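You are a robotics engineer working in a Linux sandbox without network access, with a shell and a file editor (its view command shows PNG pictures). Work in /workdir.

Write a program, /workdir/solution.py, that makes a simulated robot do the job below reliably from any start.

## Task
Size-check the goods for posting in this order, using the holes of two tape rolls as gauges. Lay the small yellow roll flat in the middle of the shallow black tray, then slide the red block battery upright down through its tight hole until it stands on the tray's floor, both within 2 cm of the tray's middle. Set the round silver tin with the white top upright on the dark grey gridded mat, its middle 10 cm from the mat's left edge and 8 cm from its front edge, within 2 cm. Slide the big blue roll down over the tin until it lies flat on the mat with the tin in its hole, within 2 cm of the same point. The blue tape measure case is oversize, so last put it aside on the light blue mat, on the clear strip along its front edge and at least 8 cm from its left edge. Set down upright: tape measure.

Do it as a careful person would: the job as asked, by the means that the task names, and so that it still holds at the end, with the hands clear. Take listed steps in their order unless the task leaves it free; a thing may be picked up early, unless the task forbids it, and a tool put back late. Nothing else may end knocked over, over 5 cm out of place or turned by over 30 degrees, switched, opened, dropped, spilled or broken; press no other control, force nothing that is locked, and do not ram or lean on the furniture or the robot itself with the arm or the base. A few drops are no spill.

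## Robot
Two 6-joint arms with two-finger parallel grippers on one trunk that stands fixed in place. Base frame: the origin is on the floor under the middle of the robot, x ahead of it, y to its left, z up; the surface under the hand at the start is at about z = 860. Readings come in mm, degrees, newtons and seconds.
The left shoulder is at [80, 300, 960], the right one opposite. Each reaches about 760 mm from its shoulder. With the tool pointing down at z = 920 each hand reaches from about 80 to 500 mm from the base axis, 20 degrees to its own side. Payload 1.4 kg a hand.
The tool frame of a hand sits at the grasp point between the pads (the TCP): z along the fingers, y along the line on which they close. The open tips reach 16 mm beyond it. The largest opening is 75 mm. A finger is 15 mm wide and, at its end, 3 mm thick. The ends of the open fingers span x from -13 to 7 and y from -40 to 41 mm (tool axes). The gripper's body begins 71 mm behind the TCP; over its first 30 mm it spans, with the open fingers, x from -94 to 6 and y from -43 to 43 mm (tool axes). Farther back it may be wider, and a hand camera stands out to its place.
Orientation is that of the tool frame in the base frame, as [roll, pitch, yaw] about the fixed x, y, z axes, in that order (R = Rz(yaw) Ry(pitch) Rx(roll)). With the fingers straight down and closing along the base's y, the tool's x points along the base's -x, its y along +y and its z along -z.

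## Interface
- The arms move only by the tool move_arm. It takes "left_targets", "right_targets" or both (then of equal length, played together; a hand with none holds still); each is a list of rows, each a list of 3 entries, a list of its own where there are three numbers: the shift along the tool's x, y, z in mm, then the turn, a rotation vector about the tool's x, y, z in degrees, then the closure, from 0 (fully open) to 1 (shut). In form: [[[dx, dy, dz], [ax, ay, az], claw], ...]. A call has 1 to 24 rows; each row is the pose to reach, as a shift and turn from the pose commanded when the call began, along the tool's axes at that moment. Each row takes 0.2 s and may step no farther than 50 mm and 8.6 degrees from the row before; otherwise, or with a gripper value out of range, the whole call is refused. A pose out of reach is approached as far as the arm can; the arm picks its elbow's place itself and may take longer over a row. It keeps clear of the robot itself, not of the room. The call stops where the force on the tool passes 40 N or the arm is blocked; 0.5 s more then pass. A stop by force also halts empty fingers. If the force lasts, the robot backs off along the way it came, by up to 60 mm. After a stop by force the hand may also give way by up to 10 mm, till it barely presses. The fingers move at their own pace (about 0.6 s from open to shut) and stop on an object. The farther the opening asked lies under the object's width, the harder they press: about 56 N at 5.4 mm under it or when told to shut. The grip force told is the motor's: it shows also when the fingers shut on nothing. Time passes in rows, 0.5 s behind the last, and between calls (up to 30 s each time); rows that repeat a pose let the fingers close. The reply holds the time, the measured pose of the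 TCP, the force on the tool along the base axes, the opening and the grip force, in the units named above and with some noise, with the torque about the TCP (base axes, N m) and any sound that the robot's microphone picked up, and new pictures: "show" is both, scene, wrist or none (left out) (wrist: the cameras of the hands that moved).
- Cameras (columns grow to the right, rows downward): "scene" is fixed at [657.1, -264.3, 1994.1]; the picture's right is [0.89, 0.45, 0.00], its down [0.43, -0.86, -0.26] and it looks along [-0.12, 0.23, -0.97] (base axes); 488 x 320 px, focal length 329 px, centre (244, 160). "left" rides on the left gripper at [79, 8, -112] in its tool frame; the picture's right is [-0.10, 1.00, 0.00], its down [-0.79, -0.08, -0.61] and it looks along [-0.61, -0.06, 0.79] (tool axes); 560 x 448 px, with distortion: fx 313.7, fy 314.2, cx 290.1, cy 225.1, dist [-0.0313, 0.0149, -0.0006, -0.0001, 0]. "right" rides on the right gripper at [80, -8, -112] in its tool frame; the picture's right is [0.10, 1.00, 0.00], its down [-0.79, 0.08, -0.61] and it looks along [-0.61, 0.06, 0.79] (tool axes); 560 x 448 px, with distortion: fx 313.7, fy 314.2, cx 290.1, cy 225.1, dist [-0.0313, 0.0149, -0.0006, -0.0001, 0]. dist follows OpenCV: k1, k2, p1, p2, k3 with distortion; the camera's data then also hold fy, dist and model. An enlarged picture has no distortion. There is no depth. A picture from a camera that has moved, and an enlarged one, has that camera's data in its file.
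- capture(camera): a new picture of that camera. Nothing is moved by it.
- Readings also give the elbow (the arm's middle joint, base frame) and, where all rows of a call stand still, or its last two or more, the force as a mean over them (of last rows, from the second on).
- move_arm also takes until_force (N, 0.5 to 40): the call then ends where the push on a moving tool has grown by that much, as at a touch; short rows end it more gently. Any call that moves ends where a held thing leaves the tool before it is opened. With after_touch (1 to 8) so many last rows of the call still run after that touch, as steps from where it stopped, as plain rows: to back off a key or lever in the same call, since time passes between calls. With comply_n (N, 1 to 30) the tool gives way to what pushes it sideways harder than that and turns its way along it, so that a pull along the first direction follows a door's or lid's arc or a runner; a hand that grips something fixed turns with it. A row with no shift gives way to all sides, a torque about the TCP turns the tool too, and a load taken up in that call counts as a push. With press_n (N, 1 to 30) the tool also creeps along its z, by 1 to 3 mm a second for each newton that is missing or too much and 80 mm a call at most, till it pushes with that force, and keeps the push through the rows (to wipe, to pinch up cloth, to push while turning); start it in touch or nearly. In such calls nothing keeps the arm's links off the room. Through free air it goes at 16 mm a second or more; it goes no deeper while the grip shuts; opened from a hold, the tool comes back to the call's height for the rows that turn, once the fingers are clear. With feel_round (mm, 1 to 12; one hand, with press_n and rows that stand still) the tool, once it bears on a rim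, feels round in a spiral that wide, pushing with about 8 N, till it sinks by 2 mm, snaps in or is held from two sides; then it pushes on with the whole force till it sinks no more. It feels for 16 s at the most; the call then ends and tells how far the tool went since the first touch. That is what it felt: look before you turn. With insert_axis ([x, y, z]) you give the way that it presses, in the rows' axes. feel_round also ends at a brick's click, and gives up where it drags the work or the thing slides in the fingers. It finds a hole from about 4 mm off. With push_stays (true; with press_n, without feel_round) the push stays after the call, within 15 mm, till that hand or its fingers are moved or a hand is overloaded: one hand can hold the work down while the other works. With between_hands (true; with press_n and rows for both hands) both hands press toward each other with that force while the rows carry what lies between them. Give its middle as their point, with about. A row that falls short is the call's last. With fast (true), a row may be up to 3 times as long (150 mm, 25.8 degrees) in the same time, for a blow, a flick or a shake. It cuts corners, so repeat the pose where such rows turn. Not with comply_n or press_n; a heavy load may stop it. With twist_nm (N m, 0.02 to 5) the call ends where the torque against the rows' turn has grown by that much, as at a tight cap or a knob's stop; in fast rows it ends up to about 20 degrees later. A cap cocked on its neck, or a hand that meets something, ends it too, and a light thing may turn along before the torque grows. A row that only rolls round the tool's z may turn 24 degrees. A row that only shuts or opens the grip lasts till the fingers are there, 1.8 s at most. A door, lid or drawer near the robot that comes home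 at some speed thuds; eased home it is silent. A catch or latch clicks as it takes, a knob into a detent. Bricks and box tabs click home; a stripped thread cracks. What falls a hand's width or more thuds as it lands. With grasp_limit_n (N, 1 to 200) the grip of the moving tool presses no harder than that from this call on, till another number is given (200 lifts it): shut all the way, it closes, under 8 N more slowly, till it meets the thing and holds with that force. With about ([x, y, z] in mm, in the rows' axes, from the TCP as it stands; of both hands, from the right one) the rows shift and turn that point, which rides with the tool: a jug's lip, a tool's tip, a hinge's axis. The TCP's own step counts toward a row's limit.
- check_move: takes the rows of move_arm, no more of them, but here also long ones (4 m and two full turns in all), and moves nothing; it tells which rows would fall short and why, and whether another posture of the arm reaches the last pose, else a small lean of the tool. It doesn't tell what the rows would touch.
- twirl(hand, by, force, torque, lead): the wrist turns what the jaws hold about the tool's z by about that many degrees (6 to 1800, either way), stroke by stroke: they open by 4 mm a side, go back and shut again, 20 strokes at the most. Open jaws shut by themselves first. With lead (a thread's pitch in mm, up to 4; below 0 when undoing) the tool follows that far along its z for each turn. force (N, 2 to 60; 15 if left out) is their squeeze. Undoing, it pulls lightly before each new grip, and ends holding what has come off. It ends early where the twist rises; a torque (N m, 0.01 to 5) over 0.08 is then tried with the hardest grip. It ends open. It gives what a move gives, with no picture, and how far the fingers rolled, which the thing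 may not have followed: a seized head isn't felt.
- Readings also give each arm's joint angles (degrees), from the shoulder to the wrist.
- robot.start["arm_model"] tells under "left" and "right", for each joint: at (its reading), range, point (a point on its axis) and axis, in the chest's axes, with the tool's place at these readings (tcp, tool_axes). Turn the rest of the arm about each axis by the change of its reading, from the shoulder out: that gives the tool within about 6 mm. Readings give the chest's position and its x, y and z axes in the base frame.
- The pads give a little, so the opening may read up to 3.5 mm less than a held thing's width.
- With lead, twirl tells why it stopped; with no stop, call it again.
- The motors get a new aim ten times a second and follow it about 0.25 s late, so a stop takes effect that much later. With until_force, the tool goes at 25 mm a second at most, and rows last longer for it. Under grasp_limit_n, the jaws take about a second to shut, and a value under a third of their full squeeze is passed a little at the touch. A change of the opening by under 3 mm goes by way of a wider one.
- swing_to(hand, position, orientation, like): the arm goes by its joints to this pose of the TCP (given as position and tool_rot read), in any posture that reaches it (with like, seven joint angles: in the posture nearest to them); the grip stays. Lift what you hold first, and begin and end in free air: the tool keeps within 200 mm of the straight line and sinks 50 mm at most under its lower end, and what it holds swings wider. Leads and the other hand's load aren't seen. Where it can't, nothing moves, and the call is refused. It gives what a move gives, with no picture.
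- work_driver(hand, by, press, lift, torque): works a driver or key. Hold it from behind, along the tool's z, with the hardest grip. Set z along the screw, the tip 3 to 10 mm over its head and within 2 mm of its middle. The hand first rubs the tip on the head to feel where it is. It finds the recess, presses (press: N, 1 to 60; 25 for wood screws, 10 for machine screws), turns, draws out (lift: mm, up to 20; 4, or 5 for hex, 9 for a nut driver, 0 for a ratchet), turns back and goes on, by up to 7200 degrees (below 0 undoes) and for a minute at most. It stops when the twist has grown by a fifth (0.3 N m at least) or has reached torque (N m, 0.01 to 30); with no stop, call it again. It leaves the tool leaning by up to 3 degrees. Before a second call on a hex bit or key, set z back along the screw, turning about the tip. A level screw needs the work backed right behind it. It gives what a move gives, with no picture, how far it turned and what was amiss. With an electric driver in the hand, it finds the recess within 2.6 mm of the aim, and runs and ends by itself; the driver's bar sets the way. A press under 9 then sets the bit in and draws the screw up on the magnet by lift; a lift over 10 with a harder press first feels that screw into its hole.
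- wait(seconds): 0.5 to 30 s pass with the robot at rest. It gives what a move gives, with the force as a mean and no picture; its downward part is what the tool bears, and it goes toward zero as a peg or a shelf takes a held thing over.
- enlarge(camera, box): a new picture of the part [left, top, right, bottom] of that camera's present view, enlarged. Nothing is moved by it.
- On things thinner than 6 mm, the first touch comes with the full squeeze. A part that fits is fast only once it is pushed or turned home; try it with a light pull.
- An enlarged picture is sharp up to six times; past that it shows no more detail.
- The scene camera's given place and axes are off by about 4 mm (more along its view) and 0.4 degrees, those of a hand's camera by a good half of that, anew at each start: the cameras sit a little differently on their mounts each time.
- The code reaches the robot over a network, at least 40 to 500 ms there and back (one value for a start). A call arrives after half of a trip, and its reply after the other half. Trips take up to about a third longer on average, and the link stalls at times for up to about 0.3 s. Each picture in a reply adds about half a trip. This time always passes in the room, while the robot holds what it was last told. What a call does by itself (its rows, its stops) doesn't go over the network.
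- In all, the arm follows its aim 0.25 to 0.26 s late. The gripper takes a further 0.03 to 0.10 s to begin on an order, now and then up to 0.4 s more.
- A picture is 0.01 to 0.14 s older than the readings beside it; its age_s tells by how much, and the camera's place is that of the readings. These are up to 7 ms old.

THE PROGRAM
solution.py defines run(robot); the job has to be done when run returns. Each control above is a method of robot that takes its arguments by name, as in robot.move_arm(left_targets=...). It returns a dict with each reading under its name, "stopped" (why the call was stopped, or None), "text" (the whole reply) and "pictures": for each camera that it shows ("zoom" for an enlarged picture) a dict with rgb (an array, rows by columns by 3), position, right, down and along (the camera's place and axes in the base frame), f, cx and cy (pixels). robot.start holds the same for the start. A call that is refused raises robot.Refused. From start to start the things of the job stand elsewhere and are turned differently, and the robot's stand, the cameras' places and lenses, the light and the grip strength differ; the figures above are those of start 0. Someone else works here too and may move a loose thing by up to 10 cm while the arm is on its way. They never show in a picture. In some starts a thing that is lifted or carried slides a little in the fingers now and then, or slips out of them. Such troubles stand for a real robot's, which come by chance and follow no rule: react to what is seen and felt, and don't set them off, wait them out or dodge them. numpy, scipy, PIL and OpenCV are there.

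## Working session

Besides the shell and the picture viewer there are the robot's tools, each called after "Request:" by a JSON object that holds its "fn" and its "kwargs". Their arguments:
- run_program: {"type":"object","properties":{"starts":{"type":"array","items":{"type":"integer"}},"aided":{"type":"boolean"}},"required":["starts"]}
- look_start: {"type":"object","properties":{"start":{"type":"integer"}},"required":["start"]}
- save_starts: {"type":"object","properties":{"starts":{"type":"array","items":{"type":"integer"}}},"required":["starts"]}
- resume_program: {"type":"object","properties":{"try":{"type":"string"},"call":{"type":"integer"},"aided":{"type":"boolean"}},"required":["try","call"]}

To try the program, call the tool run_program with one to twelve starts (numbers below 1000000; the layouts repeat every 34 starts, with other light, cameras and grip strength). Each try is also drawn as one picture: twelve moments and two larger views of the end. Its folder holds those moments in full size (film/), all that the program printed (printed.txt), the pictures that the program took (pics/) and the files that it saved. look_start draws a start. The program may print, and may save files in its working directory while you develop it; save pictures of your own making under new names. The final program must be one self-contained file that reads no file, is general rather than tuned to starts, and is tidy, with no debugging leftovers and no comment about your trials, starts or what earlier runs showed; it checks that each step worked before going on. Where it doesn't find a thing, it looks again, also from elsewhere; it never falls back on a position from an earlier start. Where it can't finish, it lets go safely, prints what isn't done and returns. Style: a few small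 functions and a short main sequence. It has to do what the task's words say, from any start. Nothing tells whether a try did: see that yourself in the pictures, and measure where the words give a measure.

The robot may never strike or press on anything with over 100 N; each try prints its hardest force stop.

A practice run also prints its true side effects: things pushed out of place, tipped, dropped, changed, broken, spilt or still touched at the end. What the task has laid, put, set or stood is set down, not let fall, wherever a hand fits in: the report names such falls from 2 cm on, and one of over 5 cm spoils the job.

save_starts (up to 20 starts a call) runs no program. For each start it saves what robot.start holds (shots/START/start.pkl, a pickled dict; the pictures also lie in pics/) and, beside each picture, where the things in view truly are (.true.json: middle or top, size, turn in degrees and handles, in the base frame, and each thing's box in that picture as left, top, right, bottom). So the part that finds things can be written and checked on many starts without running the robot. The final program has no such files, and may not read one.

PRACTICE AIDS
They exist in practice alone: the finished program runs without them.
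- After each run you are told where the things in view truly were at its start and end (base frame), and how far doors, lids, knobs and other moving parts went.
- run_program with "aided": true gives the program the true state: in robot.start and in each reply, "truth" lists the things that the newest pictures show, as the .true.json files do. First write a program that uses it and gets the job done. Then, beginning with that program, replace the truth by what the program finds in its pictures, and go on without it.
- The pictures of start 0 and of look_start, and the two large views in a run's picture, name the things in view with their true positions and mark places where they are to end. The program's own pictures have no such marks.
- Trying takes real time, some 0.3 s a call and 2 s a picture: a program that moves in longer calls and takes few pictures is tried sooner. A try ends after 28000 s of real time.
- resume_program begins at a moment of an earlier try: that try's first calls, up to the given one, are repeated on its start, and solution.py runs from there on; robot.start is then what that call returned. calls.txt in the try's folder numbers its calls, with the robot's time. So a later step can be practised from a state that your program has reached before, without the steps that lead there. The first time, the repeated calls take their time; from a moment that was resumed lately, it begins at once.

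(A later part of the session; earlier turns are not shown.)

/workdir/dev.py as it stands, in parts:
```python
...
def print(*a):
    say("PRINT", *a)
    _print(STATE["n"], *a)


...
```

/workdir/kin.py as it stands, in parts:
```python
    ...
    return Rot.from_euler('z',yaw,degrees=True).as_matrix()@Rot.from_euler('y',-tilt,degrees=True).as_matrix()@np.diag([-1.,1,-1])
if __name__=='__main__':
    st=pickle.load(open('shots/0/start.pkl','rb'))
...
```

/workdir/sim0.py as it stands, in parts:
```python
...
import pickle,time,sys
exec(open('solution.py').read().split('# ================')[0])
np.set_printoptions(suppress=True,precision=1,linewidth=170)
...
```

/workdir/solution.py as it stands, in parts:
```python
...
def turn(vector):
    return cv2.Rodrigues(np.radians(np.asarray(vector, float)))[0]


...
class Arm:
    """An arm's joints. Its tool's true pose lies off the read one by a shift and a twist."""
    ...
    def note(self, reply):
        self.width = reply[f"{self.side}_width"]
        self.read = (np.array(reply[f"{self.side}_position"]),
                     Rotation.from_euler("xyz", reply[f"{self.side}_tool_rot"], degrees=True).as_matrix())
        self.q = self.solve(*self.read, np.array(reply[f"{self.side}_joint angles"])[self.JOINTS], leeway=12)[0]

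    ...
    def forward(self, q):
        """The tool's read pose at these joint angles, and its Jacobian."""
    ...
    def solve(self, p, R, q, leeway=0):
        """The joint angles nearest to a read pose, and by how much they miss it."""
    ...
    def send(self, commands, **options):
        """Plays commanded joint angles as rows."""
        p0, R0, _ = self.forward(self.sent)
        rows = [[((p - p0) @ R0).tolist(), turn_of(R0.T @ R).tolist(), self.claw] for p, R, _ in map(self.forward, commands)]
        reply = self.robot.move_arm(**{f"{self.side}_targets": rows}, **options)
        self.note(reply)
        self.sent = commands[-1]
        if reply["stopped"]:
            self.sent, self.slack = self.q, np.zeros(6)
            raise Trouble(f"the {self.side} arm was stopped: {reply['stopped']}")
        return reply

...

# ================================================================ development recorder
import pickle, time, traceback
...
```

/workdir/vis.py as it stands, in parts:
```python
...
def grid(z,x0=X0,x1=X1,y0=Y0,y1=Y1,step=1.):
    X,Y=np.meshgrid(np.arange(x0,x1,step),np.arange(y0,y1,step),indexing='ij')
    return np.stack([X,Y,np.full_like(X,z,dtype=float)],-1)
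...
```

View /workdir/runs/008_start0/film.png

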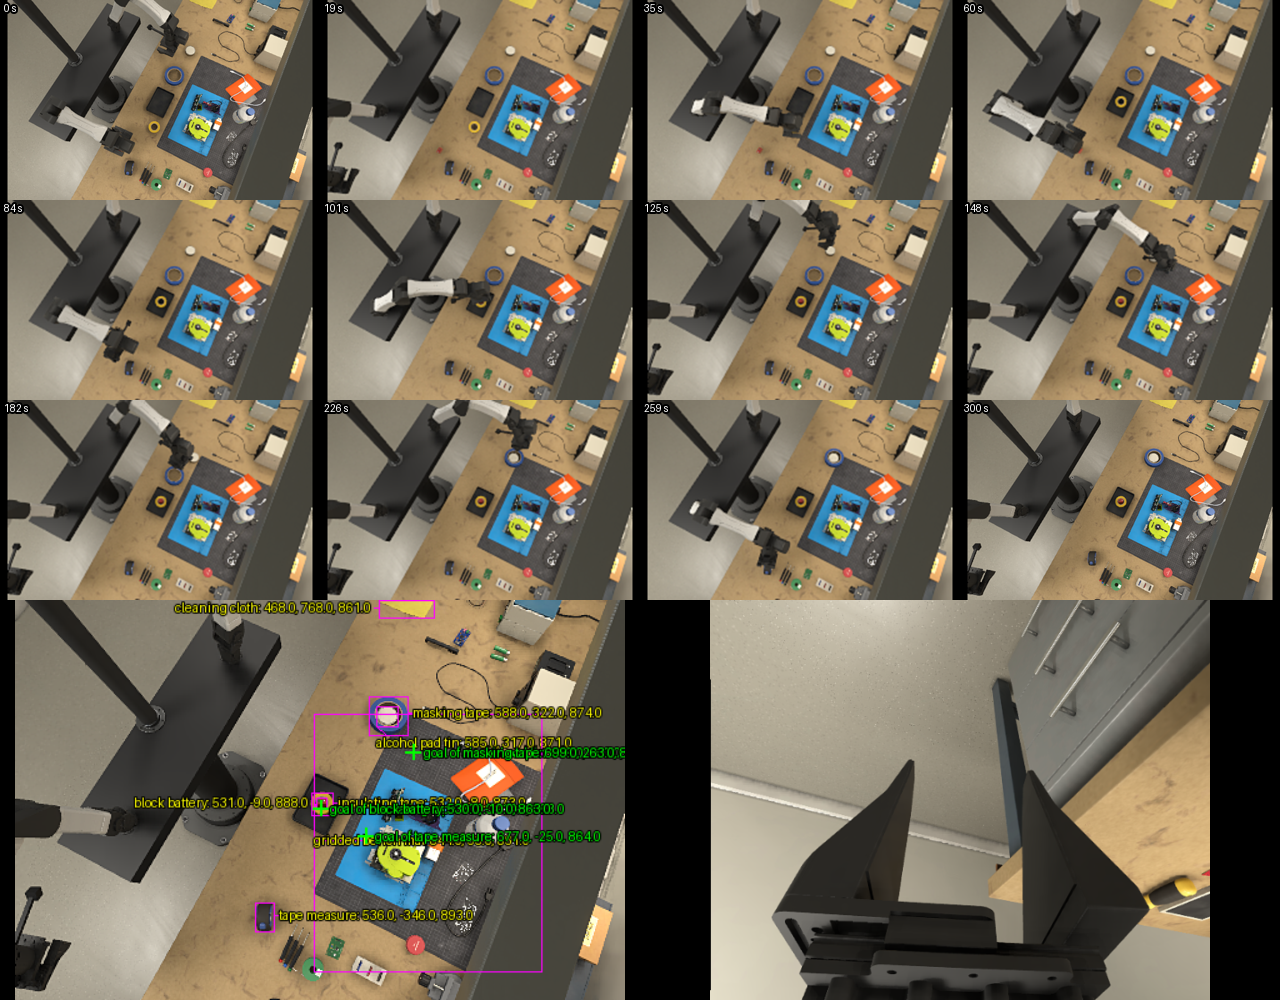

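```bash
cd /workdir; sed -n '151,260p' runs/008_start0/trace.txt | sed -E 's/ lag \[[^]]*\]//' | cut -c1-170; grep STOP runs/008_start0/trace.txt; cat > sheet.py <<'E'
import sys,glob,cv2,numpy as np
run=sys.argv[1]; lo,hi=int(sys.argv[2]),int(sys.argv[3]); n=int(sys.argv[4]) if len(sys.argv)>4 else 4
F=[f for f in sorted(glob.glob(f'runs/{run}*/d*.jpg')) if lo<=int(f.split('/')[-1][1:4])<=hi]
w=1400//n; h=w*4//5
V=[cv2.resize(cv2.imread(f),(w,h),interpolation=cv2.INTER_AREA) for f in F][:n*5]
V+=[V[0]*0]*(-len(V)%n)
cv2.imwrite('v/a.png',np.vstack([np.hstack(V[i:i+n]) for i in range(0,len(V),n)]))
E
python3 sheet.py 008_start0 17 86 5
```

```text
 116 find blue roll 0.92 [530.3 175.1 860. ] 0 map-true [-1.7  8.1  0. ] yaw 135.0 tilt 0
 117     at [537.8 221.9 919.4] [-14.7  24.6] err [-1.3  0.5 -0.8] [-0.   0.4  0.2] F [-12.6, 2.0, -2.0] w 46.0 J3 68
 118   locate 202 / 223 [-0.1 -1.1 -0.2  0.1 -0.1 -0.2]
 118 look left fix shift [-3.5  6.7  4.4] twist [ 0.5 -2.2  1.6]
 118 find blue roll 0.91 [530.3 175.  860. ] 0 map-true [-1.7  8.   0. ] yaw 135.0 tilt 0
 119     at [538.7 221.2 890.6] [-14.8  25.1] err [-0.3 -0.1  1.4] [-0.  -0.1  0.1] F [6.2, -1.0, 1.9] w 46.0 J3 73
 121   locate 250 / 273 [ 0.1  0.2  0.  -0.  -0.  -0. ]
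 121 look left fix shift [-3.3  6.8  4.6] twist [ 0.5 -2.2  1.6]
 121   load foot [529.4 175.2 860. ] map-true [-2.6  8.2 -0. ] tilt 0
 121 find blue roll 0.96 [530.2 175.  860. ] 0 map-true [-1.8  8.   0. ] yaw 135.0 tilt 0
 121 hold [  8.6 -47.   28.3] up [-24.2   0.1 -51.9] width 18.1
 122     at [535.1 222.4 907.6] [-14.8  23.6] err [-3.1  0.9 -6.7] [0.2 1.4 0.1] F [-0.5, -0.8, -4.8] w 18.1 J3 69
 123     at [576.6 378.4 934.3] [ 3.7 24.6] err [-1.2  1.6  4. ] [0.4 0.4 0.4] F [-7.9, -0.5, -2.0] w 18.1 J3 43
 124   locate 253 / 257 [-0.6  4.3  0.2 -0.3  0.3  0.1]
 124 look left fix shift [-4.2 10.9  4.1] twist [ 0.7 -1.9  1.4]
 124   load foot [582.7 336.3 904.5] map-true [-1.3  9.3  1.5] tilt 0
 125     at [576.2 376.3 913.8] [ 3.3 24.2] err [-1.6 -0.4 -6.4] [-0.1  0.8  0.1] F [0.5, 0.6, -1.5] w 18.1 J3 49
 126     at [576.4 377.8 923.6] [ 3.4 25.2] err [-1.4  1.1  3.4] [ 0.  -0.2  0.2] F [2.3, 0.0, -1.5] w 18.1 J3 49
 127     at [577.1 376.  923.3] [ 3.  25.2] err [-0.7 -0.7  3.1] [ 0.  -0.2 -0.2] F [-12.4, -1.0, -4.1] w 18.1 J3 49
 128     at [578.  378.3 922.6] [ 3.4 25.3] err [0.2 1.6 2.4] [ 0.1 -0.3  0.1] F [-9.2, -1.5, -2.7] w 18.1 J3 49
 129     at [579.5 375.8 919.2] [ 3.3 25.1] err [ 1.7 -0.9 -1. ] [-0.2 -0.1 -0. ] F [-12.4, -0.4, -3.4] w 18.1 J3 48
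 130     at [578.1 377.6 917.9] [ 3.4 25.1] err [ 0.3  0.9 -2.3] [-0.1 -0.1  0.1] F [12.9, 0.7, 2.0] w 18.1 J3 49
 131   locate 247 / 250 [ 0.5 -0.2 -0.2 -0.1  0.1  0. ]
 131 look left fix shift [-3.7 10.6  3.8] twist [ 0.8 -1.9  1.3]
 131   load foot [585.5 330.9 888.1] map-true [-1.5  8.9  1.1] tilt 0
 132     at [578.4 375.8 915.6] [ 3.1 25. ] err [ 0.6 -0.9 -1.7] [-0.1  0.1 -0.2] F [6.8, 1.8, 0.0] w 18.1 J3 50
 133     at [574.7 378.9 915.8] [ 3.7 24.2] err [-3.1  2.2 -1.5] [0.3 0.8 0.5] F [-7.7, -1.1, -4.2] w 18.1 J3 50
 134     at [576.4 376.5 916.5] [ 3.2 24.8] err [-1.4 -0.2 -0.8] [ 0.1  0.3 -0.1] F [3.2, 0.9, -1.9] w 18.1 J3 50
 135     at [580.6 378.1 917. ] [ 3.4 25.8] err [ 2.8  1.4 -0.3] [ 0.1 -0.7  0.1] F [-0.2, 0.0, -1.6] w 18.1 J3 50
 136     at [576.8 375.7 917.4] [ 3.2 24.8] err [-1.  -1.   0.1] [-0.2  0.3 -0.1] F [-5.1, 0.0, -2.6] w 18.1 J3 50
 137     at [578.  378.5 917.7] [ 3.4 25.2] err [0.2 1.8 0.4] [ 0.1 -0.1  0.1] F [2.5, 0.2, 1.1] w 18.1 J3 50
 138     at [577.4 375.9 913.7] [ 3.2 25. ] err [-0.4 -0.8 -1. ] [ 0.   0.1 -0.1] F [10.2, 1.8, 0.7] w 18.0 J3 51
 139     at [577.5 377.7 911.3] [ 3.4 25. ] err [-0.3  1.   0.6] [-0.1  0.1  0.2] F [-3.8, -0.5, 0.0] w 18.0 J3 52
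 140     at [578.4 376.3 908. ] [ 3.1 25.1] err [ 0.6 -0.4 -0.3] [-0.  -0.  -0.1] F [-5.0, -0.5, -2.3] w 18.0 J3 52
 141     at [577.9 377.2 905.5] [ 3.5 25.2] err [0.1 0.5 0.5] [ 0.2 -0.1  0.2] F [6.4, 0.7, -0.8] w 18.0 J3 53
 142     at [576.6 377.7 900.2] [ 3.5 24.8] err [-1.2  1.  -2.3] [-0.3  0.2  0.2] F [0.8, 0.8, -0.4] w 18.0 J3 54
 143     at [577.5 376.2 897.5] [ 3.  25.2] err [-0.3 -0.5  0.3] [-0.  -0.1 -0.2] F [8.2, 0.3, 1.2] w 18.0 J3 56
 144     at [576.9 377.6 894.2] [ 3.3 25. ] err [-0.9  0.9 -0.3] [ 0.2  0.1 -0. ] F [-0.4, -0.2, -0.5] w 18.0 J3 56
 145     at [577.5 376.4 892.9] [ 3.2 25. ] err [-0.3 -0.3  1.7] [ 0.1  0.1 -0.1] F [-0.2, -0.3, 0.7] w 18.0 J3 56
 146     at [578.3 377.5 890. ] [ 3.5 25.2] err [0.5 0.8 0.1] [-0.2 -0.2  0.2] F [-4.3, -0.7, 0.4] w 18.0 J3 57
 147     at [578.6 375.8 890.2] [ 3.2 25.2] err [ 0.8 -0.9  3.2] [-0.  -0.1 -0. ] F [2.5, 0.7, 2.5] w 18.0 J3 57
 148     at [578.3 377.6 890.1] [ 3.3 25.5] err [0.5 0.9 2.9] [-0.  -0.4  0.1] F [4.9, -0.1, 5.4] w 18.0 J3 57
 148 down 0.8
 149   locate 253 / 280 [ 0.  -0.1  0.4  0.  -0.2 -0. ]
 149 look left fix shift [-3.5 10.5  4.7] twist [ 0.8 -2.1  1.4]
 149   load foot [585.9 330.9 861.7] map-true [-1.1  8.9  1.7] tilt 1
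 150     at [578.8 377.8 891.1] [ 3.3 25.7] err [ 0.2  0.3 -2.8] [0. 0. 0.] F [-7.3, -1.2, 0.0] w 18.0 J3 57
 152     at [579.  375.5 917.9] [ 3.1 25.4] err [ 0.4 -2.  -6. ] [-0.2  0.3 -0.3] F [-11.9, -0.7, -2.7] w 26.1 J3 50
 153     at [ 400.7  299.5 1001.1] [-0.1 10.5] err [ 0.7 -0.5  1.1] [-0.2 -0.5 -0.1] F [9.0, 1.1, 3.2] w 26.1 J3 79
 154     at [ 150.1  599.7 1000.3] [72.2 10. ] err [ 0.1 -0.3  0.3] [-0.2 -0.4  0.2] F [0.7, 2.2, -0.3] w 26.1 J3 90
 156 find blue roll 1.00 [586.4 331.4 860. ] 18 map-true [-1.6  9.4  0. ] yaw 153.0 tilt 1
 156 plan tape measure [(106, 55, -68), (113, 60, -68)]
 158     at [ 530.7 -359.8  972.2] [-66.9  34.4] err [-2.1  5.2 -1.9] [0.5 0.4 0.6] F [-10.0, -1.6, -2.6] w 74.5 J3 63
 159   locate 201 / 204 [-6.  -3.4  0.7 -0.2 -1.3  0.4]
 159 look right fix shift [-2.3  4.9 -0.9] twist [ 0.  -0.4 -2.7]
 159 find tape measure 0.74 [ 545.6 -388.8  860. ] 109 map-true [-0.4  6.2  0. ] yaw -71.0 tilt 1
 160     at [ 545.  -382.6  960.8] [-71.   54.8] err [ 1.5 -0.   1.7] [ 0.4 -0.4 -0.1] F [0.4, 0.4, 2.5] w 74.5 J3 73
 161     at [ 542.3 -382.2  956.6] [-71.   55.2] err [-1.2  0.4 -2.5] [-0.3  0.3 -0.1] F [-3.8, -0.7, -0.5] w 74.5 J3 74
 162     at [ 541.9 -384.8  957.5] [-71.2  55.2] err [-1.6 -2.2 -1.6] [-0.3  0.4 -0.3] F [-1.9, -0.7, -3.2] w 74.5 J3 74
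 163     at [ 544.8 -381.6  962.4] [-70.9  55.2] err [1.3 1.  3.3] [-0.1 -0.2  0. ] F [-7.1, -1.5, -3.1] w 74.5 J3 73
 164     at [ 544.9 -383.7  960. ] [-70.9  55.3] err [ 1.4 -1.1  0.9] [-0.2 -0.2  0. ] F [5.6, 1.3, 1.5] w 74.5 J3 73
 165     at [ 543.6 -381.6  958.4] [-70.7  55. ] err [ 0.1  1.  -0.7] [-0.1  0.2  0.3] F [3.2, 0.7, -0.3] w 74.5 J3 74
 166   locate 82 / 83 [-0.6 -0.1  1.4 -0.1 -0.1 -0. ]
 166 look right fix shift [-2.9  4.7  0.8] twist [-0.  -0.6 -2.6]
 166 find tape measure 0.74 [ 541.7 -381.5  860. ] 109 map-true [-4.3 13.5  0. ] yaw -71.0 tilt 1
 167     at [ 539.3 -374.9  957.2] [-70.8  54.8] err [-0.3  0.5 -1.9] [0.1 0.2 0.2] F [8.6, 1.1, 2.2] w 74.5 J3 75
 168     at [ 539.3 -373.6  906.2] [-71.1  54.6] err [-0.3  1.8 -0.4] [ 0.3  0.3 -0.1] F [-0.2, 0.8, 0.5] w 74.5 J3 82
 170   locate 219 / 225 [-0.1  0.1  0.3  0.  -0.1  0.1]
 170 look right fix shift [-2.9  5.   1.1] twist [-0.1 -0.6 -2.6]
 170   load foot [ 541.1 -379.1  857.3] map-true [-4.9 15.9 -2.7] tilt 1
 170 find tape measure 0.76 [ 545.  -388.3  860. ] 110 map-true [-1.   6.7  0. ] yaw -71.0 tilt 1
 170 hold [26.4  0.7 38.7] up [-46.8  -0.  -33.1] width 31.6
 171     at [ 534.  -371.4  916.2] [-70.9  53.5] err [ -5.    1.6 -12.7] [0.5 2.5 0.2] F [-3.5, -1.2, -3.7] w 31.6 J3 79
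 172 STOP stopped in row 11 (right hand): the held thing left the tool; the commanded pose is now the measured one | ['clock: 261.6', 'stopped in row 11 (right hand): the
 172 PRINT the right arm was stopped: stopped in row 11 (right hand): the held thing left the tool; the commanded pose is now the measured one
 173     at [ 678.7 -131.3  924.2] [45.4 54.4] err [ 3.  -2.  -1.7] [-0.1  0.5 -0.6] F [14.7, 1.3, 1.1] w 0.0 J3 42
 174   locate 208 / 235 [ 4.5  5.3 -0.9 -1.4  0.6 -0.7]
 174 look right fix shift [ 2.9  9.1 -3.3] twist [ 0.8  0.8 -2.6]
 174   load foot [ 694.6 -116.3  874.9] map-true [158.6 229.7  14.9] tilt 1
 175     at [ 674.5 -128.5  914.6] [46.  54.8] err [-1.3  0.8 -1.2] [-0.3 -0.3 -0. ] F [12.3, 1.8, 0.9] w 0.0 J3 53
 176     at [ 674.4 -130.8  913.5] [46.  54.8] err [-1.4 -1.5 -2.3] [ 0. -0. -0.] F [-8.1, -0.3, -1.2] w 0.0 J3 53
 177     at [ 676.7 -126.9  922.6] [46.2 55.5] err [0.9 2.4 6.8] [ 0.2 -0.8  0.2] F [0.2, -0.8, -0.7] w 0.0 J3 52
 178     at [ 676.5 -130.4  919.4] [46.  55.1] err [ 0.7 -1.1  3.6] [ 0.1 -0.3  0. ] F [1.4, 0.0, 2.0] w 0.0 J3 52
 179     at [ 675.1 -128.5  915.3] [46.  54.7] err [-0.7  0.8 -0.5] [0.  0.1 0. ] F [-6.2, -0.5, 0.0] w 0.0 J3 52
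 180   locate 214 / 233 [-0.   1.   0.8  0.  -0.2  0.1]
 180 look right fix shift [ 2.7 10.3 -2.2] twist [ 0.7  0.7 -2.7]
 180   load foot [ 685.6 -114.7  872.7] map-true [149.6 231.3  12.7] tilt 1
 181     at [ 675.  -129.9  912.1] [45.9 54.4] err [-0.8 -0.6 -0.8] [-0.1  0.4 -0.1] F [3.7, -0.1, 1.6] w 0.0 J3 52
 182     at [ 675.7 -129.2  911.6] [45.9 54.7] err [-0.1  0.1 -1.3] [ 0.   0.1 -0.1] F [-5.4, -1.1, 0.3] w 0.0 J3 53
 183     at [ 677.4 -129.8  915.4] [45.8 55.1] err [ 1.6 -0.5  2.5] [ 0.1 -0.4 -0.2] F [7.2, 0.6, 0.6] w 0.0 J3 52
 184     at [ 674.5 -128.4  909.4] [46.2 54.4] err [-1.3  0.9 -3.5] [-0.2  0.3  0.2] F [5.0, 0.7, 2.1] w 0.0 J3 53
 185     at [ 675.8 -129.9  915.9] [46.1 54.6] err [ 0.  -0.6  3. ] [0.  0.2 0.1] F [-4.3, -0.3, -1.7] w 0.0 J3 51
 186     at [ 675.7 -127.6  911.5] [46.  55.1] err [-0.1  1.7 -1.4] [ 0.3 -0.2  0. ] F [10.7, 1.3, 0.7] w 0.0 J3 53
 187     at [ 676.1 -130.1  909.5] [45.9 54.8] err [ 0.3 -0.8  1. ] [ 0.1 -0.  -0.1] F [-4.8, -0.8, -1.0] w 0.0 J3 53
 188     at [ 675.3 -128.3  906.4] [46.  54.6] err [-0.5  1.  -0.1] [0.  0.2 0. ] F [-0.5, 0.0, 1.6] w 0.0 J3 53
 189     at [ 675.4 -130.2  901.8] [45.8 54.6] err [-0.4 -0.9 -1.6] [-0.   0.1 -0.2] F [4.9, 0.5, 1.7] w 0.0 J3 54
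 190     at [ 674.4 -128.5  896.6] [46.  54.5] err [-1.4  0.8 -2.2] [-0.2  0.2  0. ] F [2.8, -1.1, 2.9] w 0.0 J3 55
 191     at [ 675.  -130.3  888.4] [45.9 54.5] err [-0.8 -1.  -5.2] [-0.1  0.3 -0.1] F [-6.2, 0.0, 1.9] w 0.0 J3 56
 191 down -19.5
 192   locate 193 / 233 [-0.3  1.8 -0.1 -0.  -0.   0.2]
 192 look right fix shift [ 2.  12.3 -2.2] twist [ 0.6  0.7 -2.9]
 192   load foot [ 684.9 -115.9  844.4] map-true [148.9 230.1 -15.6] tilt 1
 193     at [ 673.8 -128.9  890.3] [46.1 54.3] err [-0.4 -0.7 -1.1] [-0.   0.2 -0. ] F [0.3, 0.0, -0.3] w 0.0 J3 56
 195     at [ 674.1 -126.6  931.1] [46.4 54.1] err [ -0.1   1.6 -11.8] [-0.   0.6  0.2] F [-9.5, -2.2, -2.7] w 58.0 J3 46
 196     at [ 397.9 -298.5 1000.7] [0.1 9.7] err [-2.1  1.5  0.7] [0.2 0.3 0.1] F [4.6, 0.2, 0.9] w 58.0 J3 82
 197     at [ 146.6 -594.4 1000.6] [-72.5   9.9] err [-3.4  5.6  0.6] [ 0.   0.1 -0.5] F [1.8, -4.4, 3.1] w 58.0 J3 87
 199 find tape measure 0.67 [ 532.4 -342.   860. ] 122 map-true [-3.6  4.   0. ] yaw -63.0 tilt 1
  88 STOP stopped in row 8 (left hand): the held thing left the tool; the commanded pose is now the measured one | ['clock: 140.1', 'stopped in row 8 (left hand): the held thing left the tool; the commanded pose is now the measured one']
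 172 STOP stopped in row 11 (right hand): the held thing left the tool; the commanded pose is now the measured one | ['clock: 261.6', 'stopped in row 11 (right hand): the held thing left the tool; the commanded pose is now the measured one']
```

View /workdir/v/a.png

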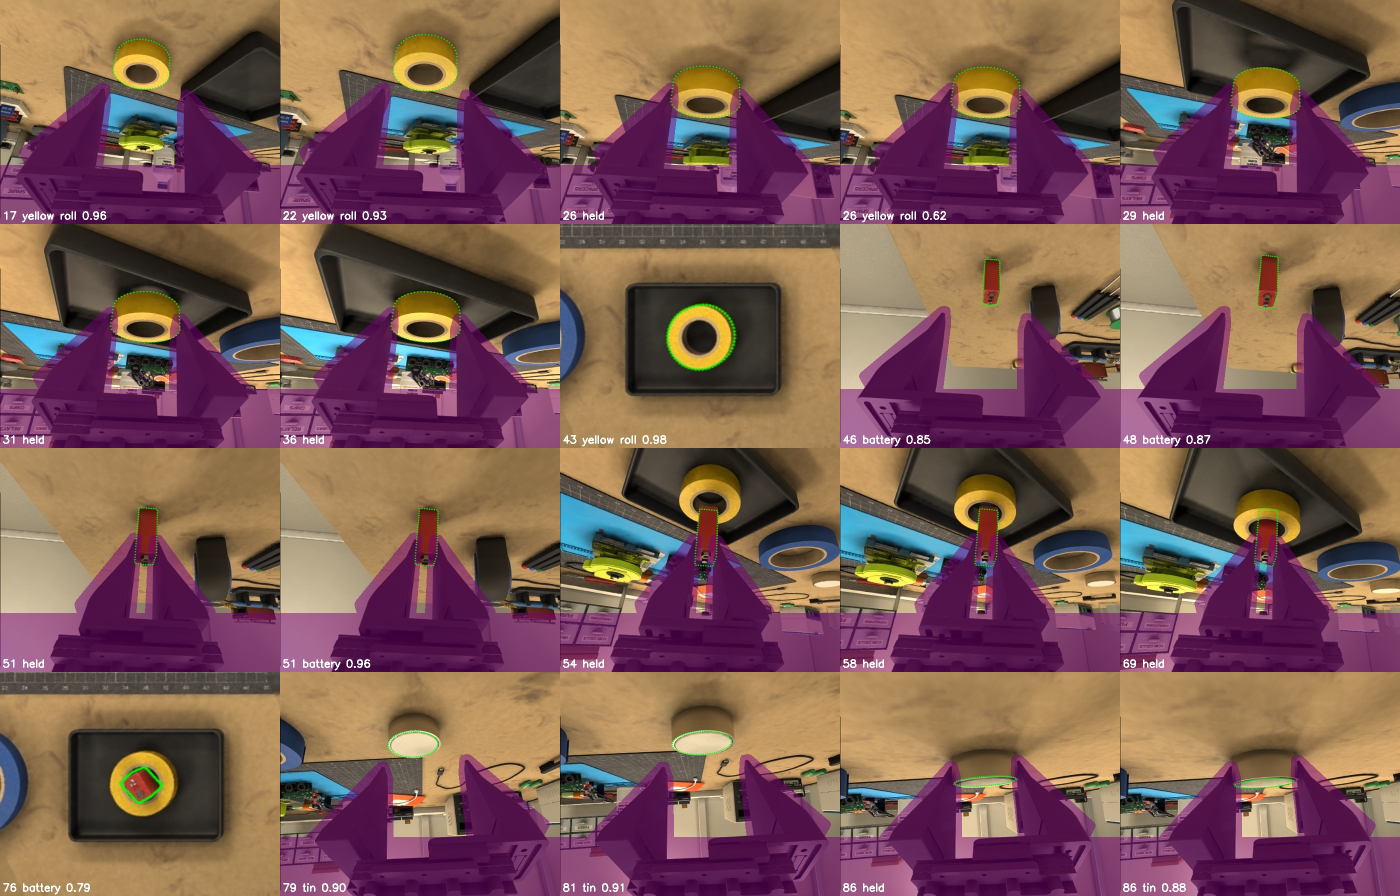

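```bash
cd /workdir; cat > jd.py <<'E'
import pickle,sys,glob
exec(open('solution.py').read().split('# ================')[0])
np.set_printoptions(suppress=True,precision=2,linewidth=200)
def trace(*a): pass
def series(run):
    L=pickle.load(open(f'{run}/log.pkl','rb'))
    class F: start=L[0][3]
    out={}
    for side in('left','right'):
        a=Arm(F,side); p,R,_=a.forward(a.q); c=a.q; S=[]
        for e in L[1:]:
            if e[0]!='move_arm' or side+'_targets' not in e[2]: continue
            C=[]
            for row in e[2][side+'_targets']:
                c=a.solve(p+R@row[0],R@turn(row[1]),c,leeway=12)[0]; C.append(c)
            p,R=p+R@row[0],R@turn(row[1]); a.note(e[3])
            if e[3]['stopped']: p,R=a.read; c=a.q; C=[c]
            S.append((e[1],np.array(C),a.q,e[3]))
        out[side]=S
    return out
if __name__=='__main__':
    D=series('runs/008_start0')
    import matplotlib; matplotlib.use('Agg'); import matplotlib.pyplot as plt
    fig,ax=plt.subplots(6,2,figsize=(16,13))
    for k,(side,lo,hi) in enumerate((('left',124,147),('right',173,192))):
        S=[s for s in D[side] if lo<=s[0]<=hi]
        for j in range(6):
            ax[j,k].plot([s[0] for s in S],[s[1][-1][j] for s in S],'o-'); ax[j,k].plot([s[0] for s in S],[s[2][j] for s in S],'.-'); ax[j,k].grid()
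    plt.tight_layout(); plt.savefig('v/a.png',dpi=90)
E
python3 jd.py
```

```text
Traceback (most recent call last):
  File "/workdir/jd.py", line 23, in <module>
    import matplotlib; matplotlib.use('Agg'); import matplotlib.pyplot as plt
    ^^^^^^^^^^^^^^^^^
ModuleNotFoundError: No module named 'matplotlib'
```

View /workdir/v/a.png

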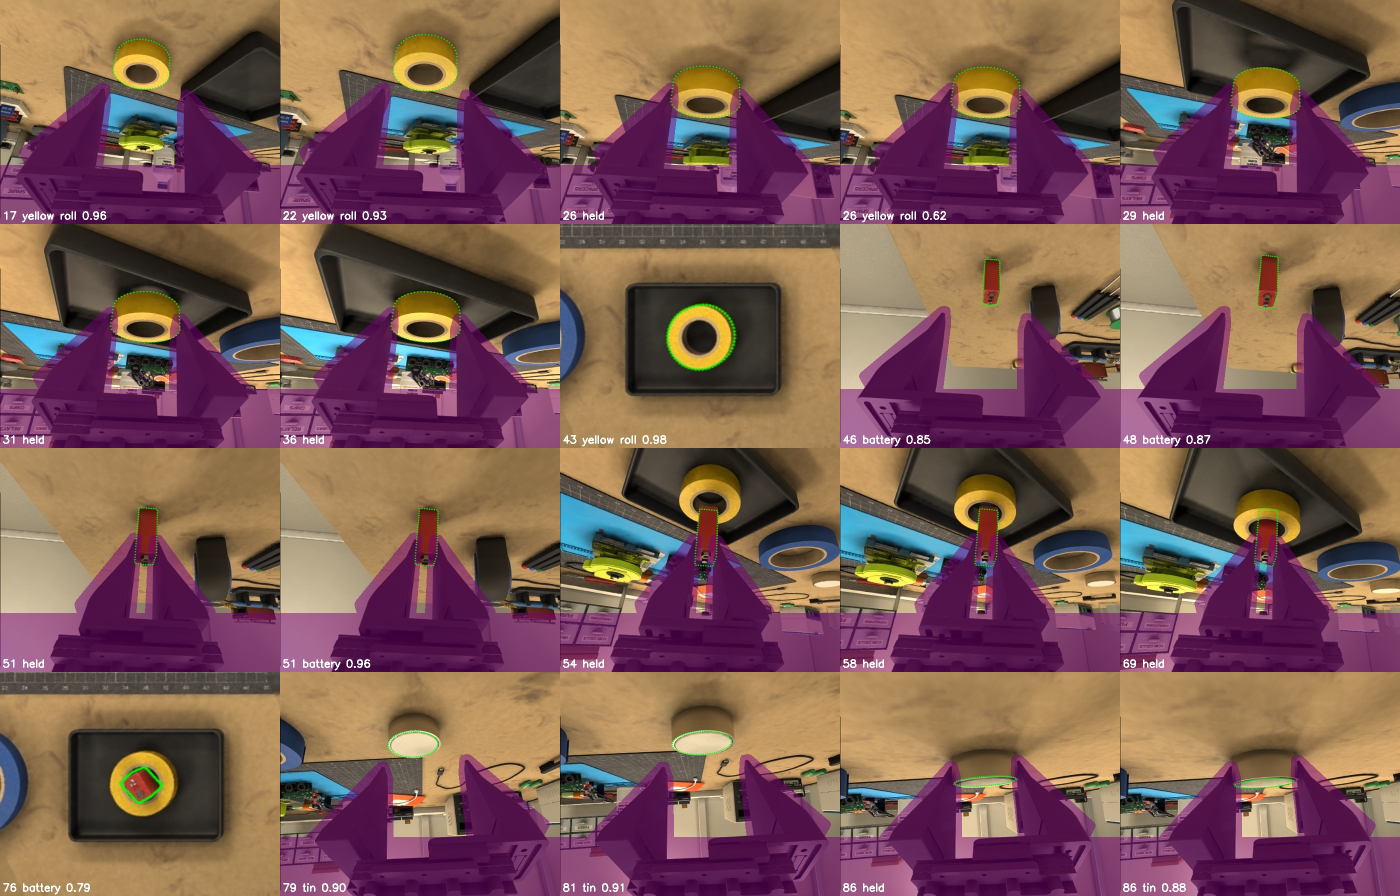

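```bash
cd /workdir; python3 - <<'E'
s=open('jd.py').read()
s=s[:s.index("if __name__")]+'''def plot(series,w=700,h=170,xs=None,title=''):
    im=np.full((h,w,3),255,np.uint8); A=np.concatenate(series); lo,hi=A.min(),A.max()
    for g in np.arange(np.ceil(lo*2)/2,hi,.5 if hi-lo<12 else 5):
        y=int(h-8-(g-lo)/(hi-lo)*(h-16)); cv2.line(im,(0,y),(w,y),(220,220,220),1)
    for y,c in zip(series,((255,0,0),(0,0,255),(0,160,0))):
        P=np.column_stack([10+np.arange(len(y))/(len(y)-1)*(w-20),h-8-(np.array(y)-lo)/(hi-lo)*(h-16)]).astype(np.int32)
        cv2.polylines(im,[P],False,c,1,cv2.LINE_AA)
        for p in P: cv2.circle(im,tuple(p.tolist()),2,c,-1)
    cv2.putText(im,title,(5,15),0,.5,(0,0,0),1); cv2.rectangle(im,(0,0),(w-1,h-1),(0,0,0),1)
    return im
if __name__=='__main__':
    D=series('runs/008_start0'); cols=[]
    for k,(side,lo,hi) in enumerate((('left',124,147),('right',174,190))):
        S=[s for s in D[side] if lo<=s[0]<=hi]
        cols.append(np.vstack([plot([[s[1][-1][j] for s in S],[s[2][j] for s in S]],title='J%d'%(j+1)) for j in range(6)]))
    cv2.imwrite('v/a.png',np.hstack(cols))
'''
open('jd.py','w').write(s)
E
python3 jd.py
```

```text
(no output)
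```

View /workdir/v/a.png

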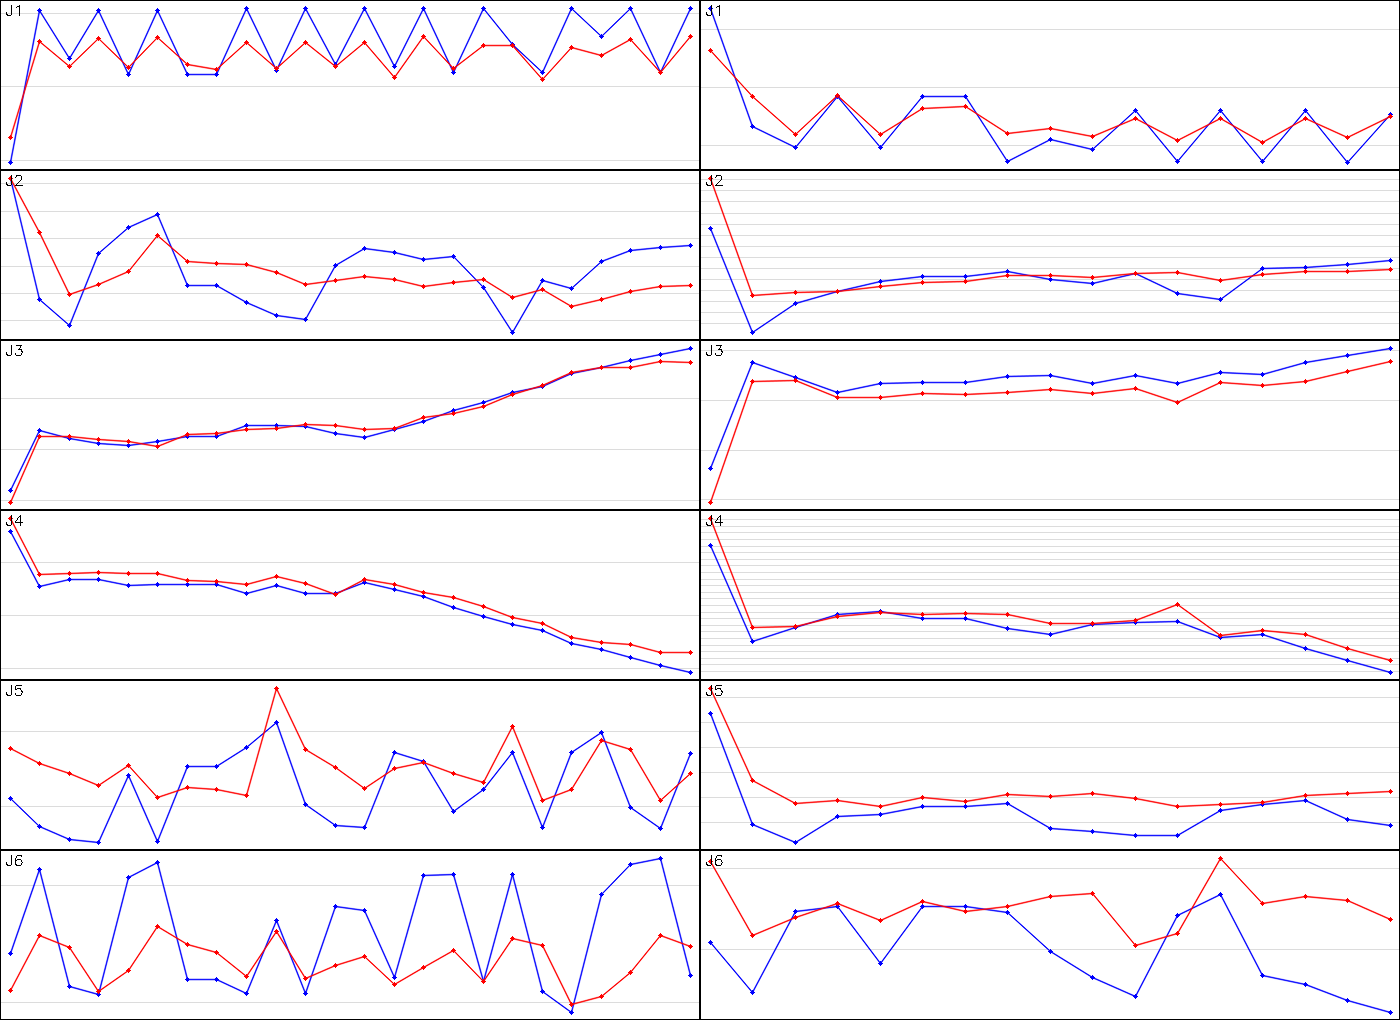

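```bash
cd /workdir; cat > jfit.py <<'E'
import sys
runs=sys.argv[1:]; sys.argv=sys.argv[:1]
from jd import *
from scipy.optimize import least_squares, minimize
data=[]
for run in runs:
    D=series(run)
    T=open(run+'/trace.txt').read().split('\n')
    bad=set()
    for l in T:
        w=l.split()
        if len(w)>1 and w[1]=='down': bad|=set(range(int(w[0])-2,int(w[0])+6))
        if len(w)>1 and w[1]=='hold': bad|=set(range(int(w[0])-1,int(w[0])+2))
        if len(w)>1 and w[1]=='STOP': bad|=set(range(int(w[0]),int(w[0])+2))
    for side in D: data.append([(n,C,q,n not in bad) for n,C,q,_ in D[side]])
still=[]
for S in data:
    for a,b in zip(S,S[1:]):
        if b[3] and np.abs(b[1][-1]-a[1][-1]).max()<.02: still.append((b[2]-a[2],a[1][-1]-a[2]))
still=np.array(still); print('still rms',still[:,0].std(0),'creep',[round(np.polyfit(still[:,1,j],still[:,0,j],1)[0],3) for j in range(6)])
def errs(j,g,h,al):
    E=[]
    for S in data:
        s=0; c=S[0][1][-1][j]; q=S[0][2][j]
        for n,C,qq,ok in S[1:]:
            c0,s0=c,s
            for x in C[:,j]: s=min(h,max(-h,s+(1-g)*(x-c))); c=x
            e=q+(c-c0)-(s-s0)-qq[j]; s=min(h,max(-h,s+al*e)); q=qq[j]
            if ok and .02<abs(c-c0)<4: E.append(e)
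    return np.array(E)
for j in range(6):
    best=min(((np.abs(errs(j,g,h,al)).mean(),g,h,al) for g in np.arange(.05,.7,.05) for h in np.arange(.15,1.3,.05) for al in(0,.5,1)))
    print('J%d'%(j+1),np.round(best,3),'n',len(errs(j,*best[1:])),'now',np.abs(errs(j,1/7,Arm.PLAY[j],1)).mean().round(3),'none',np.abs(errs(j,1,0,0)).mean().round(3))
E
python3 jfit.py runs/008_start0
```

```text
still rms [0.05 0.09 0.3  0.12 0.06 0.06] creep [np.float64(0.095), np.float64(-0.004), np.float64(-0.113), np.float64(-0.097), np.float64(-0.061), np.float64(0.033)]
J1 [0.06 0.5  0.2  1.  ] n 77 now 0.094 none 0.202
J2 [0.17 0.15 0.6  0.  ] n 76 now 0.204 none 0.411
J3 [0.4  0.05 0.35 0.  ] n 67 now 0.408 none 0.509
J4 [0.3  0.25 0.4  1.  ] n 74 now 0.308 none 0.425
J5 [0.14 0.3  0.3  0.5 ] n 83 now 0.149 none 0.231
J6 [0.12 0.2  0.2  0.  ] n 84 now 0.122 none 0.242
```

```bash
cd /workdir; python3 - <<'E'
from jd import *
D=series('runs/008_start0')
for side in D:
    S=D[side]
    for a,b in zip(S,S[1:]):
        if np.abs(b[1][-1]-a[1][-1]).max()<.02:
            g=lambda k:np.array(b[3][side+k])-a[3][side+k]
            print(side,b[0],len(b[1]),'dt %.1f'%(b[3]['clock']-a[3]['clock']),'dp',g('_position'),'dj',g('_joint angles')[Arm.JOINTS],'dq',b[2]-a[2],'lag',a[1][-1]-a[2])
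E
```

```text
left 77 4 dt 114.6 dp [-1.2 -0.4  0. ] dj [-0.2 -0.2  0.1  0.   0.  -0.1] dq [-0.18 -0.07  0.08  0.09 -0.03 -0.18] lag [-0.36 -0.47  0.7  -0.1  -0.26 -0.43]
left 79 2 dt 1.1 dp [ 0.  -0.1 -0.5] dj [0.  0.1 0.  0.  0.  0.1] dq [-0.01  0.1  -0.06  0.06 -0.05  0.07] lag [ 0.27  0.26  0.32 -0.32  0.2   0.59]
left 81 2 dt 1.1 dp [0. 0. 0.] dj [0. 0. 0. 0. 0. 0.] dq [0. 0. 0. 0. 0. 0.] lag [ 0.45  0.29  0.88 -0.95  0.51  0.32]
left 85 4 dt 1.8 dp [-0.3  0.2  0.1] dj [ 0.   0.  -0.1  0.3  0.  -0.1] dq [-0.01 -0.02 -0.06  0.18  0.02 -0.08] lag [ 0.09  0.06 -0.71  0.27 -0.16 -0.03]
left 86 2 dt 1.1 dp [0. 0. 0.] dj [0. 0. 0. 0. 0. 0.] dq [0. 0. 0. 0. 0. 0.] lag [ 0.1   0.08 -0.65  0.09 -0.17  0.04]
left 90 2 dt 1.1 dp [ 2.7 -0.3  4.4] dj [ 0.   0.  -0.7  0.   0.   0.1] dq [-0.01  0.39 -1.42  0.43 -0.09 -0.03] lag [ 0.11  0.78  0.95 -0.57 -0.15 -0.32]
left 95 2 dt 1.1 dp [-0.2 -1.1 -0.1] dj [ 0.1  0.  -0.1  0.   0.1  0.1] dq [ 0.12 -0.06  0.13 -0.07  0.08  0.08] lag [ 0.24  1.1   0.2  -0.09 -0.08 -0.18]
left 106 2 dt 1.1 dp [0.1 0.2 0.4] dj [-0.1  0.   0.   0.  -0.1 -0.1] dq [-0.02 -0.12  0.19 -0.17 -0.01 -0.02] lag [-0.2   0.88  0.38 -0.47 -0.11 -0.1 ]
left 108 4 dt 2.5 dp [-0.2 -0.5  0.1] dj [ 0.  -0.2  0.2 -0.1  0.   0. ] dq [ 0.05 -0.07  0.12 -0.04  0.04  0.04] lag [-0.16  0.68 -0.45  0.02 -0.07 -0.07]
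left 114 4 dt 3.4 dp [ 0.1 -0.2 -0.1] dj [ 0.   0.   0.   0.  -0.1  0.1] dq [-0.03 -0.04  0.07 -0.03 -0.09  0.07] lag [ 0.22 -0.21  0.09  0.06  0.27  0.2 ]
left 116 2 dt 1.1 dp [ 0.  -0.4 -0.1] dj [ 0.1  0.   0.   0.  -0.1  0. ] dq [ 0.05  0.02 -0.01 -0.01  0.02  0.05] lag [ 0.02  0.99 -0.45 -0.41 -0.04 -0.1 ]
left 118 2 dt 1.1 dp [ 0.2  0.6 -0.1] dj [ 0.   0.   0.   0.   0.  -0.1] dq [-0.08 -0.08  0.18 -0.2  -0.04 -0.07] lag [-0.19  1.07 -0.48  0.03 -0.14  0.06]
left 120 4 dt 1.7 dp [-0.7  0.2 -1.4] dj [ 0.   0.1  0.3  0.   0.1 -0.1] dq [ 0.02 -0.03  0.35 -0.22  0.08 -0.07] lag [-0.19  1.39  0.14 -0.29 -0.16 -0.07]
left 121 2 dt 1.1 dp [ 0.   0.  -0.1] dj [0. 0. 0. 0. 0. 0.] dq [-0.    0.    0.02 -0.02 -0.   -0.  ] lag [-0.21  1.42 -0.21 -0.07 -0.24  0.  ]
left 124 2 dt 1.2 dp [0.1 0.3 0.1] dj [-0.1  0.  -0.1  0.   0.   0. ] dq [-0.03  0.07 -0.15  0.08 -0.01 -0.03] lag [-0.2   0.07  0.96 -1.17 -0.35  0.13]
left 131 2 dt 1.1 dp [-0.1  0.3 -0.4] dj [ 0.   0.   0.   0.  -0.1 -0.1] dq [-0.04 -0.03  0.15 -0.12 -0.01 -0.03] lag [-0.07 -0.43 -0.22 -0.32  0.13 -0.15]
left 149 2 dt 1.1 dp [ 0.1  0.  -0.1] dj [ 0.   0.   0.  -0.1  0.   0. ] dq [ 0.    0.03 -0.04  0.    0.    0.  ] lag [-0.04  1.16  1.27 -1.65  0.21 -0.12]
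left 151 4 dt 1.7 dp [ 0.1  0.4 -0.1] dj [ 0.   0.  -0.1  0.   0.1  0. ] dq [-0.01 -0.09  0.2  -0.22  0.09 -0.01] lag [-0.01  0.82  0.19 -0.6   0.22 -0.09]
right 14 4 dt 7.0 dp [-0.3  0.  -0.1] dj [-0.1  0.   0.   0.   0.   0. ] dq [-0.05 -0.02  0.05 -0.03  0.01  0.04] lag [-0.43  0.09 -0.53  0.13 -0.16 -0.36]
right 17 2 dt 1.1 dp [-0.1  0.  -0.1] dj [0. 0. 0. 0. 0. 0.] dq [ 0.    0.08 -0.13  0.15  0.    0.  ] lag [ 0.1   0.42  0.74 -0.67  0.28 -0.  ]
right 22 2 dt 1.1 dp [-0.1  0.1  0.1] dj [0. 0. 0. 0. 0. 0.] dq [ 0.01 -0.02  0.    0.01 -0.05 -0.08] lag [ 0.05 -0.69  0.49  0.08  0.3   0.13]
right 25 4 dt 1.7 dp [ 0.8  0.  -0.6] dj [ 0.  -0.2  0.5 -0.8  0.1  0. ] dq [-0.01 -0.15  0.52 -0.77  0.06  0.07] lag [ 0.13 -0.39  0.82 -0.8   0.29 -0.06]
right 26 2 dt 1.1 dp [0. 0. 0.] dj [0. 0. 0. 0. 0. 0.] dq [0. 0. 0. 0. 0. 0.] lag [ 0.14 -0.24  0.3  -0.02  0.23 -0.12]
right 29 2 dt 1.1 dp [0. 0. 0.] dj [0. 0. 0. 0. 0. 0.] dq [0. 0. 0. 0. 0. 0.] lag [ 0.02 -0.1   0.58 -0.73  0.19  0.15]
right 31 2 dt 1.1 dp [0.  0.1 0.1] dj [0.  0.  0.  0.  0.  0.1] dq [ 0.01  0.01 -0.05  0.03  0.    0.01] lag [-0.14  0.4   0.38 -0.48 -0.03  0.12]
right 36 2 dt 1.1 dp [-0.1  0.  -0.1] dj [0. 0. 0. 0. 0. 0.] dq [-0.    0.08 -0.16  0.17 -0.03  0.01] lag [-0.04  0.54  1.08  0.71  0.15  0.08]
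right 38 4 dt 1.7 dp [-0.1  0.1  0.2] dj [0.1 0.  0.  0.  0.2 0. ] dq [ 0.05 -0.09  0.14 -0.12  0.1  -0.06] lag [ 0.04  0.   -0.11  0.77  0.21 -0.09]
right 44 4 dt 2.9 dp [0.  0.  0.1] dj [0. 0. 0. 0. 0. 0.] dq [ 0.    0.   -0.03  0.02 -0.    0.  ] lag [-0.29 -0.63  0.26 -0.17 -0.27  0.02]
right 46 2 dt 1.1 dp [ 0.   0.4 -0.1] dj [ 0.   0.1  0.   0.   0.  -0.1] dq [ 0.02 -0.04  0.06 -0.09 -0.1  -0.1 ] lag [-0.14  0.72 -0.72  0.37  0.27 -0.02]
right 48 2 dt 1.2 dp [ 0.   0.  -0.1] dj [0. 0. 0. 0. 0. 0.] dq [ 0.    0.    0.02 -0.02  0.    0.  ] lag [-0.29  0.79 -0.01 -0.1  -0.18 -0.4 ]
right 50 4 dt 1.9 dp [ 0.  -0.8 -1.6] dj [-0.2  0.2  0.1 -0.1 -0.2  0. ] dq [-0.2   0.24 -0.04 -0.04 -0.21 -0.01] lag [-0.32  0.37  0.71 -0.41 -0.34  0.47]
right 51 2 dt 1.2 dp [0. 0. 0.] dj [0. 0. 0. 0. 0. 0.] dq [0. 0. 0. 0. 0. 0.] lag [-0.12  0.13  0.75 -0.37 -0.13  0.48]
right 54 2 dt 1.1 dp [0. 0. 0.] dj [0. 0. 0. 0. 0. 0.] dq [-0.02 -0.01  0.01 -0.01 -0.06  0.07] lag [ 0.01  0.9  -1.37  0.67 -0.32 -0.41]
right 58 2 dt 1.1 dp [-0.1  0.1  0.1] dj [0. 0. 0. 0. 0. 0.] dq [-0.03 -0.01 -0.01  0.02 -0.16 -0.11] lag [ 0.05 -1.47  0.7  -0.92  0.09  0.13]
right 69 2 dt 1.1 dp [ 0.   0.  -0.2] dj [ 0.   0.   0.   0.  -0.1  0. ] dq [-0.    0.    0.04 -0.05 -0.   -0.  ] lag [ 0.04  0.32  0.27  0.6  -0.24 -0.48]
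right 71 4 dt 1.7 dp [ 0.1 -0.1  0.2] dj [ 0.   0.  -0.1  0.1  0.  -0.1] dq [-0.02  0.02 -0.07  0.06 -0.06 -0.11] lag [ 0.05 -0.13  0.33 -0.51 -0.2  -0.5 ]
right 157 4 dt 119.4 dp [-0.4  0.4 -0.3] dj [ 0.  -0.1  0.2  0.   0.1  0. ] dq [ 0.   -0.02  0.09  0.03  0.1   0.  ] lag [-0.26 -0.26  0.19 -0.11 -0.36 -0.1 ]
right 159 2 dt 1.1 dp [0.3 0.1 0.1] dj [ 0.1  0.  -0.2  0.1  0.   0. ] dq [-0.03  0.09 -0.19  0.08 -0.13 -0.11] lag [-0.27  0.77 -1.27  0.7   0.55  0.19]
right 166 2 dt 1.1 dp [0. 0. 0.] dj [ 0.   0.   0.1  0.   0.  -0.1] dq [-0. -0.  0. -0. -0. -0.] lag [ 0.17 -0.95  0.2   0.3  -0.14  0.35]
right 169 4 dt 1.9 dp [-0.4  0.3 -2.6] dj [ 0.1  0.2  0.5 -0.4  0.2  0.4] dq [ 0.08  0.19  0.32 -0.27  0.19  0.4 ] lag [ 0.13  0.09  0.83 -0.92  0.79  0.16]
right 170 2 dt 1.1 dp [0.1 0.  0. ] dj [0. 0. 0. 0. 0. 0.] dq [-0.    0.02 -0.04  0.01 -0.   -0.  ] lag [ 0.05 -0.1   0.51 -0.64  0.61 -0.25]
right 174 2 dt 1.1 dp [-0.1  0.  -0.5] dj [0.  0.  0.1 0.  0.  0. ] dq [-0.01  0.18 -0.3   0.27 -0.07 -0.07] lag [ 0.36 -2.11  3.03 -1.81 -0.58 -0.57]
right 180 2 dt 1.0 dp [-0.1  0.3  0.1] dj [0. 0. 0. 0. 0. 0.] dq [ 0.02  0.03 -0.09  0.09 -0.06 -0.06] lag [ 0.11  0.27  1.19 -0.33 -0.18 -0.03]
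right 192 2 dt 1.1 dp [-0.1  0.1  0. ] dj [0. 0. 0. 0. 0. 0.] dq [-0.    0.02 -0.05  0.07 -0.08 -0.08] lag [-0.2   0.3   1.19 -0.45 -0.73 -0.29]
right 194 4 dt 1.9 dp [-0.3 -0.3  0. ] dj [-0.1  0.1 -0.1  0.2 -0.1  0. ] dq [-0.03  0.01 -0.08  0.2  -0.02  0.04] lag [-0.14 -0.64  1.23 -0.67 -0.64 -0.18]
```

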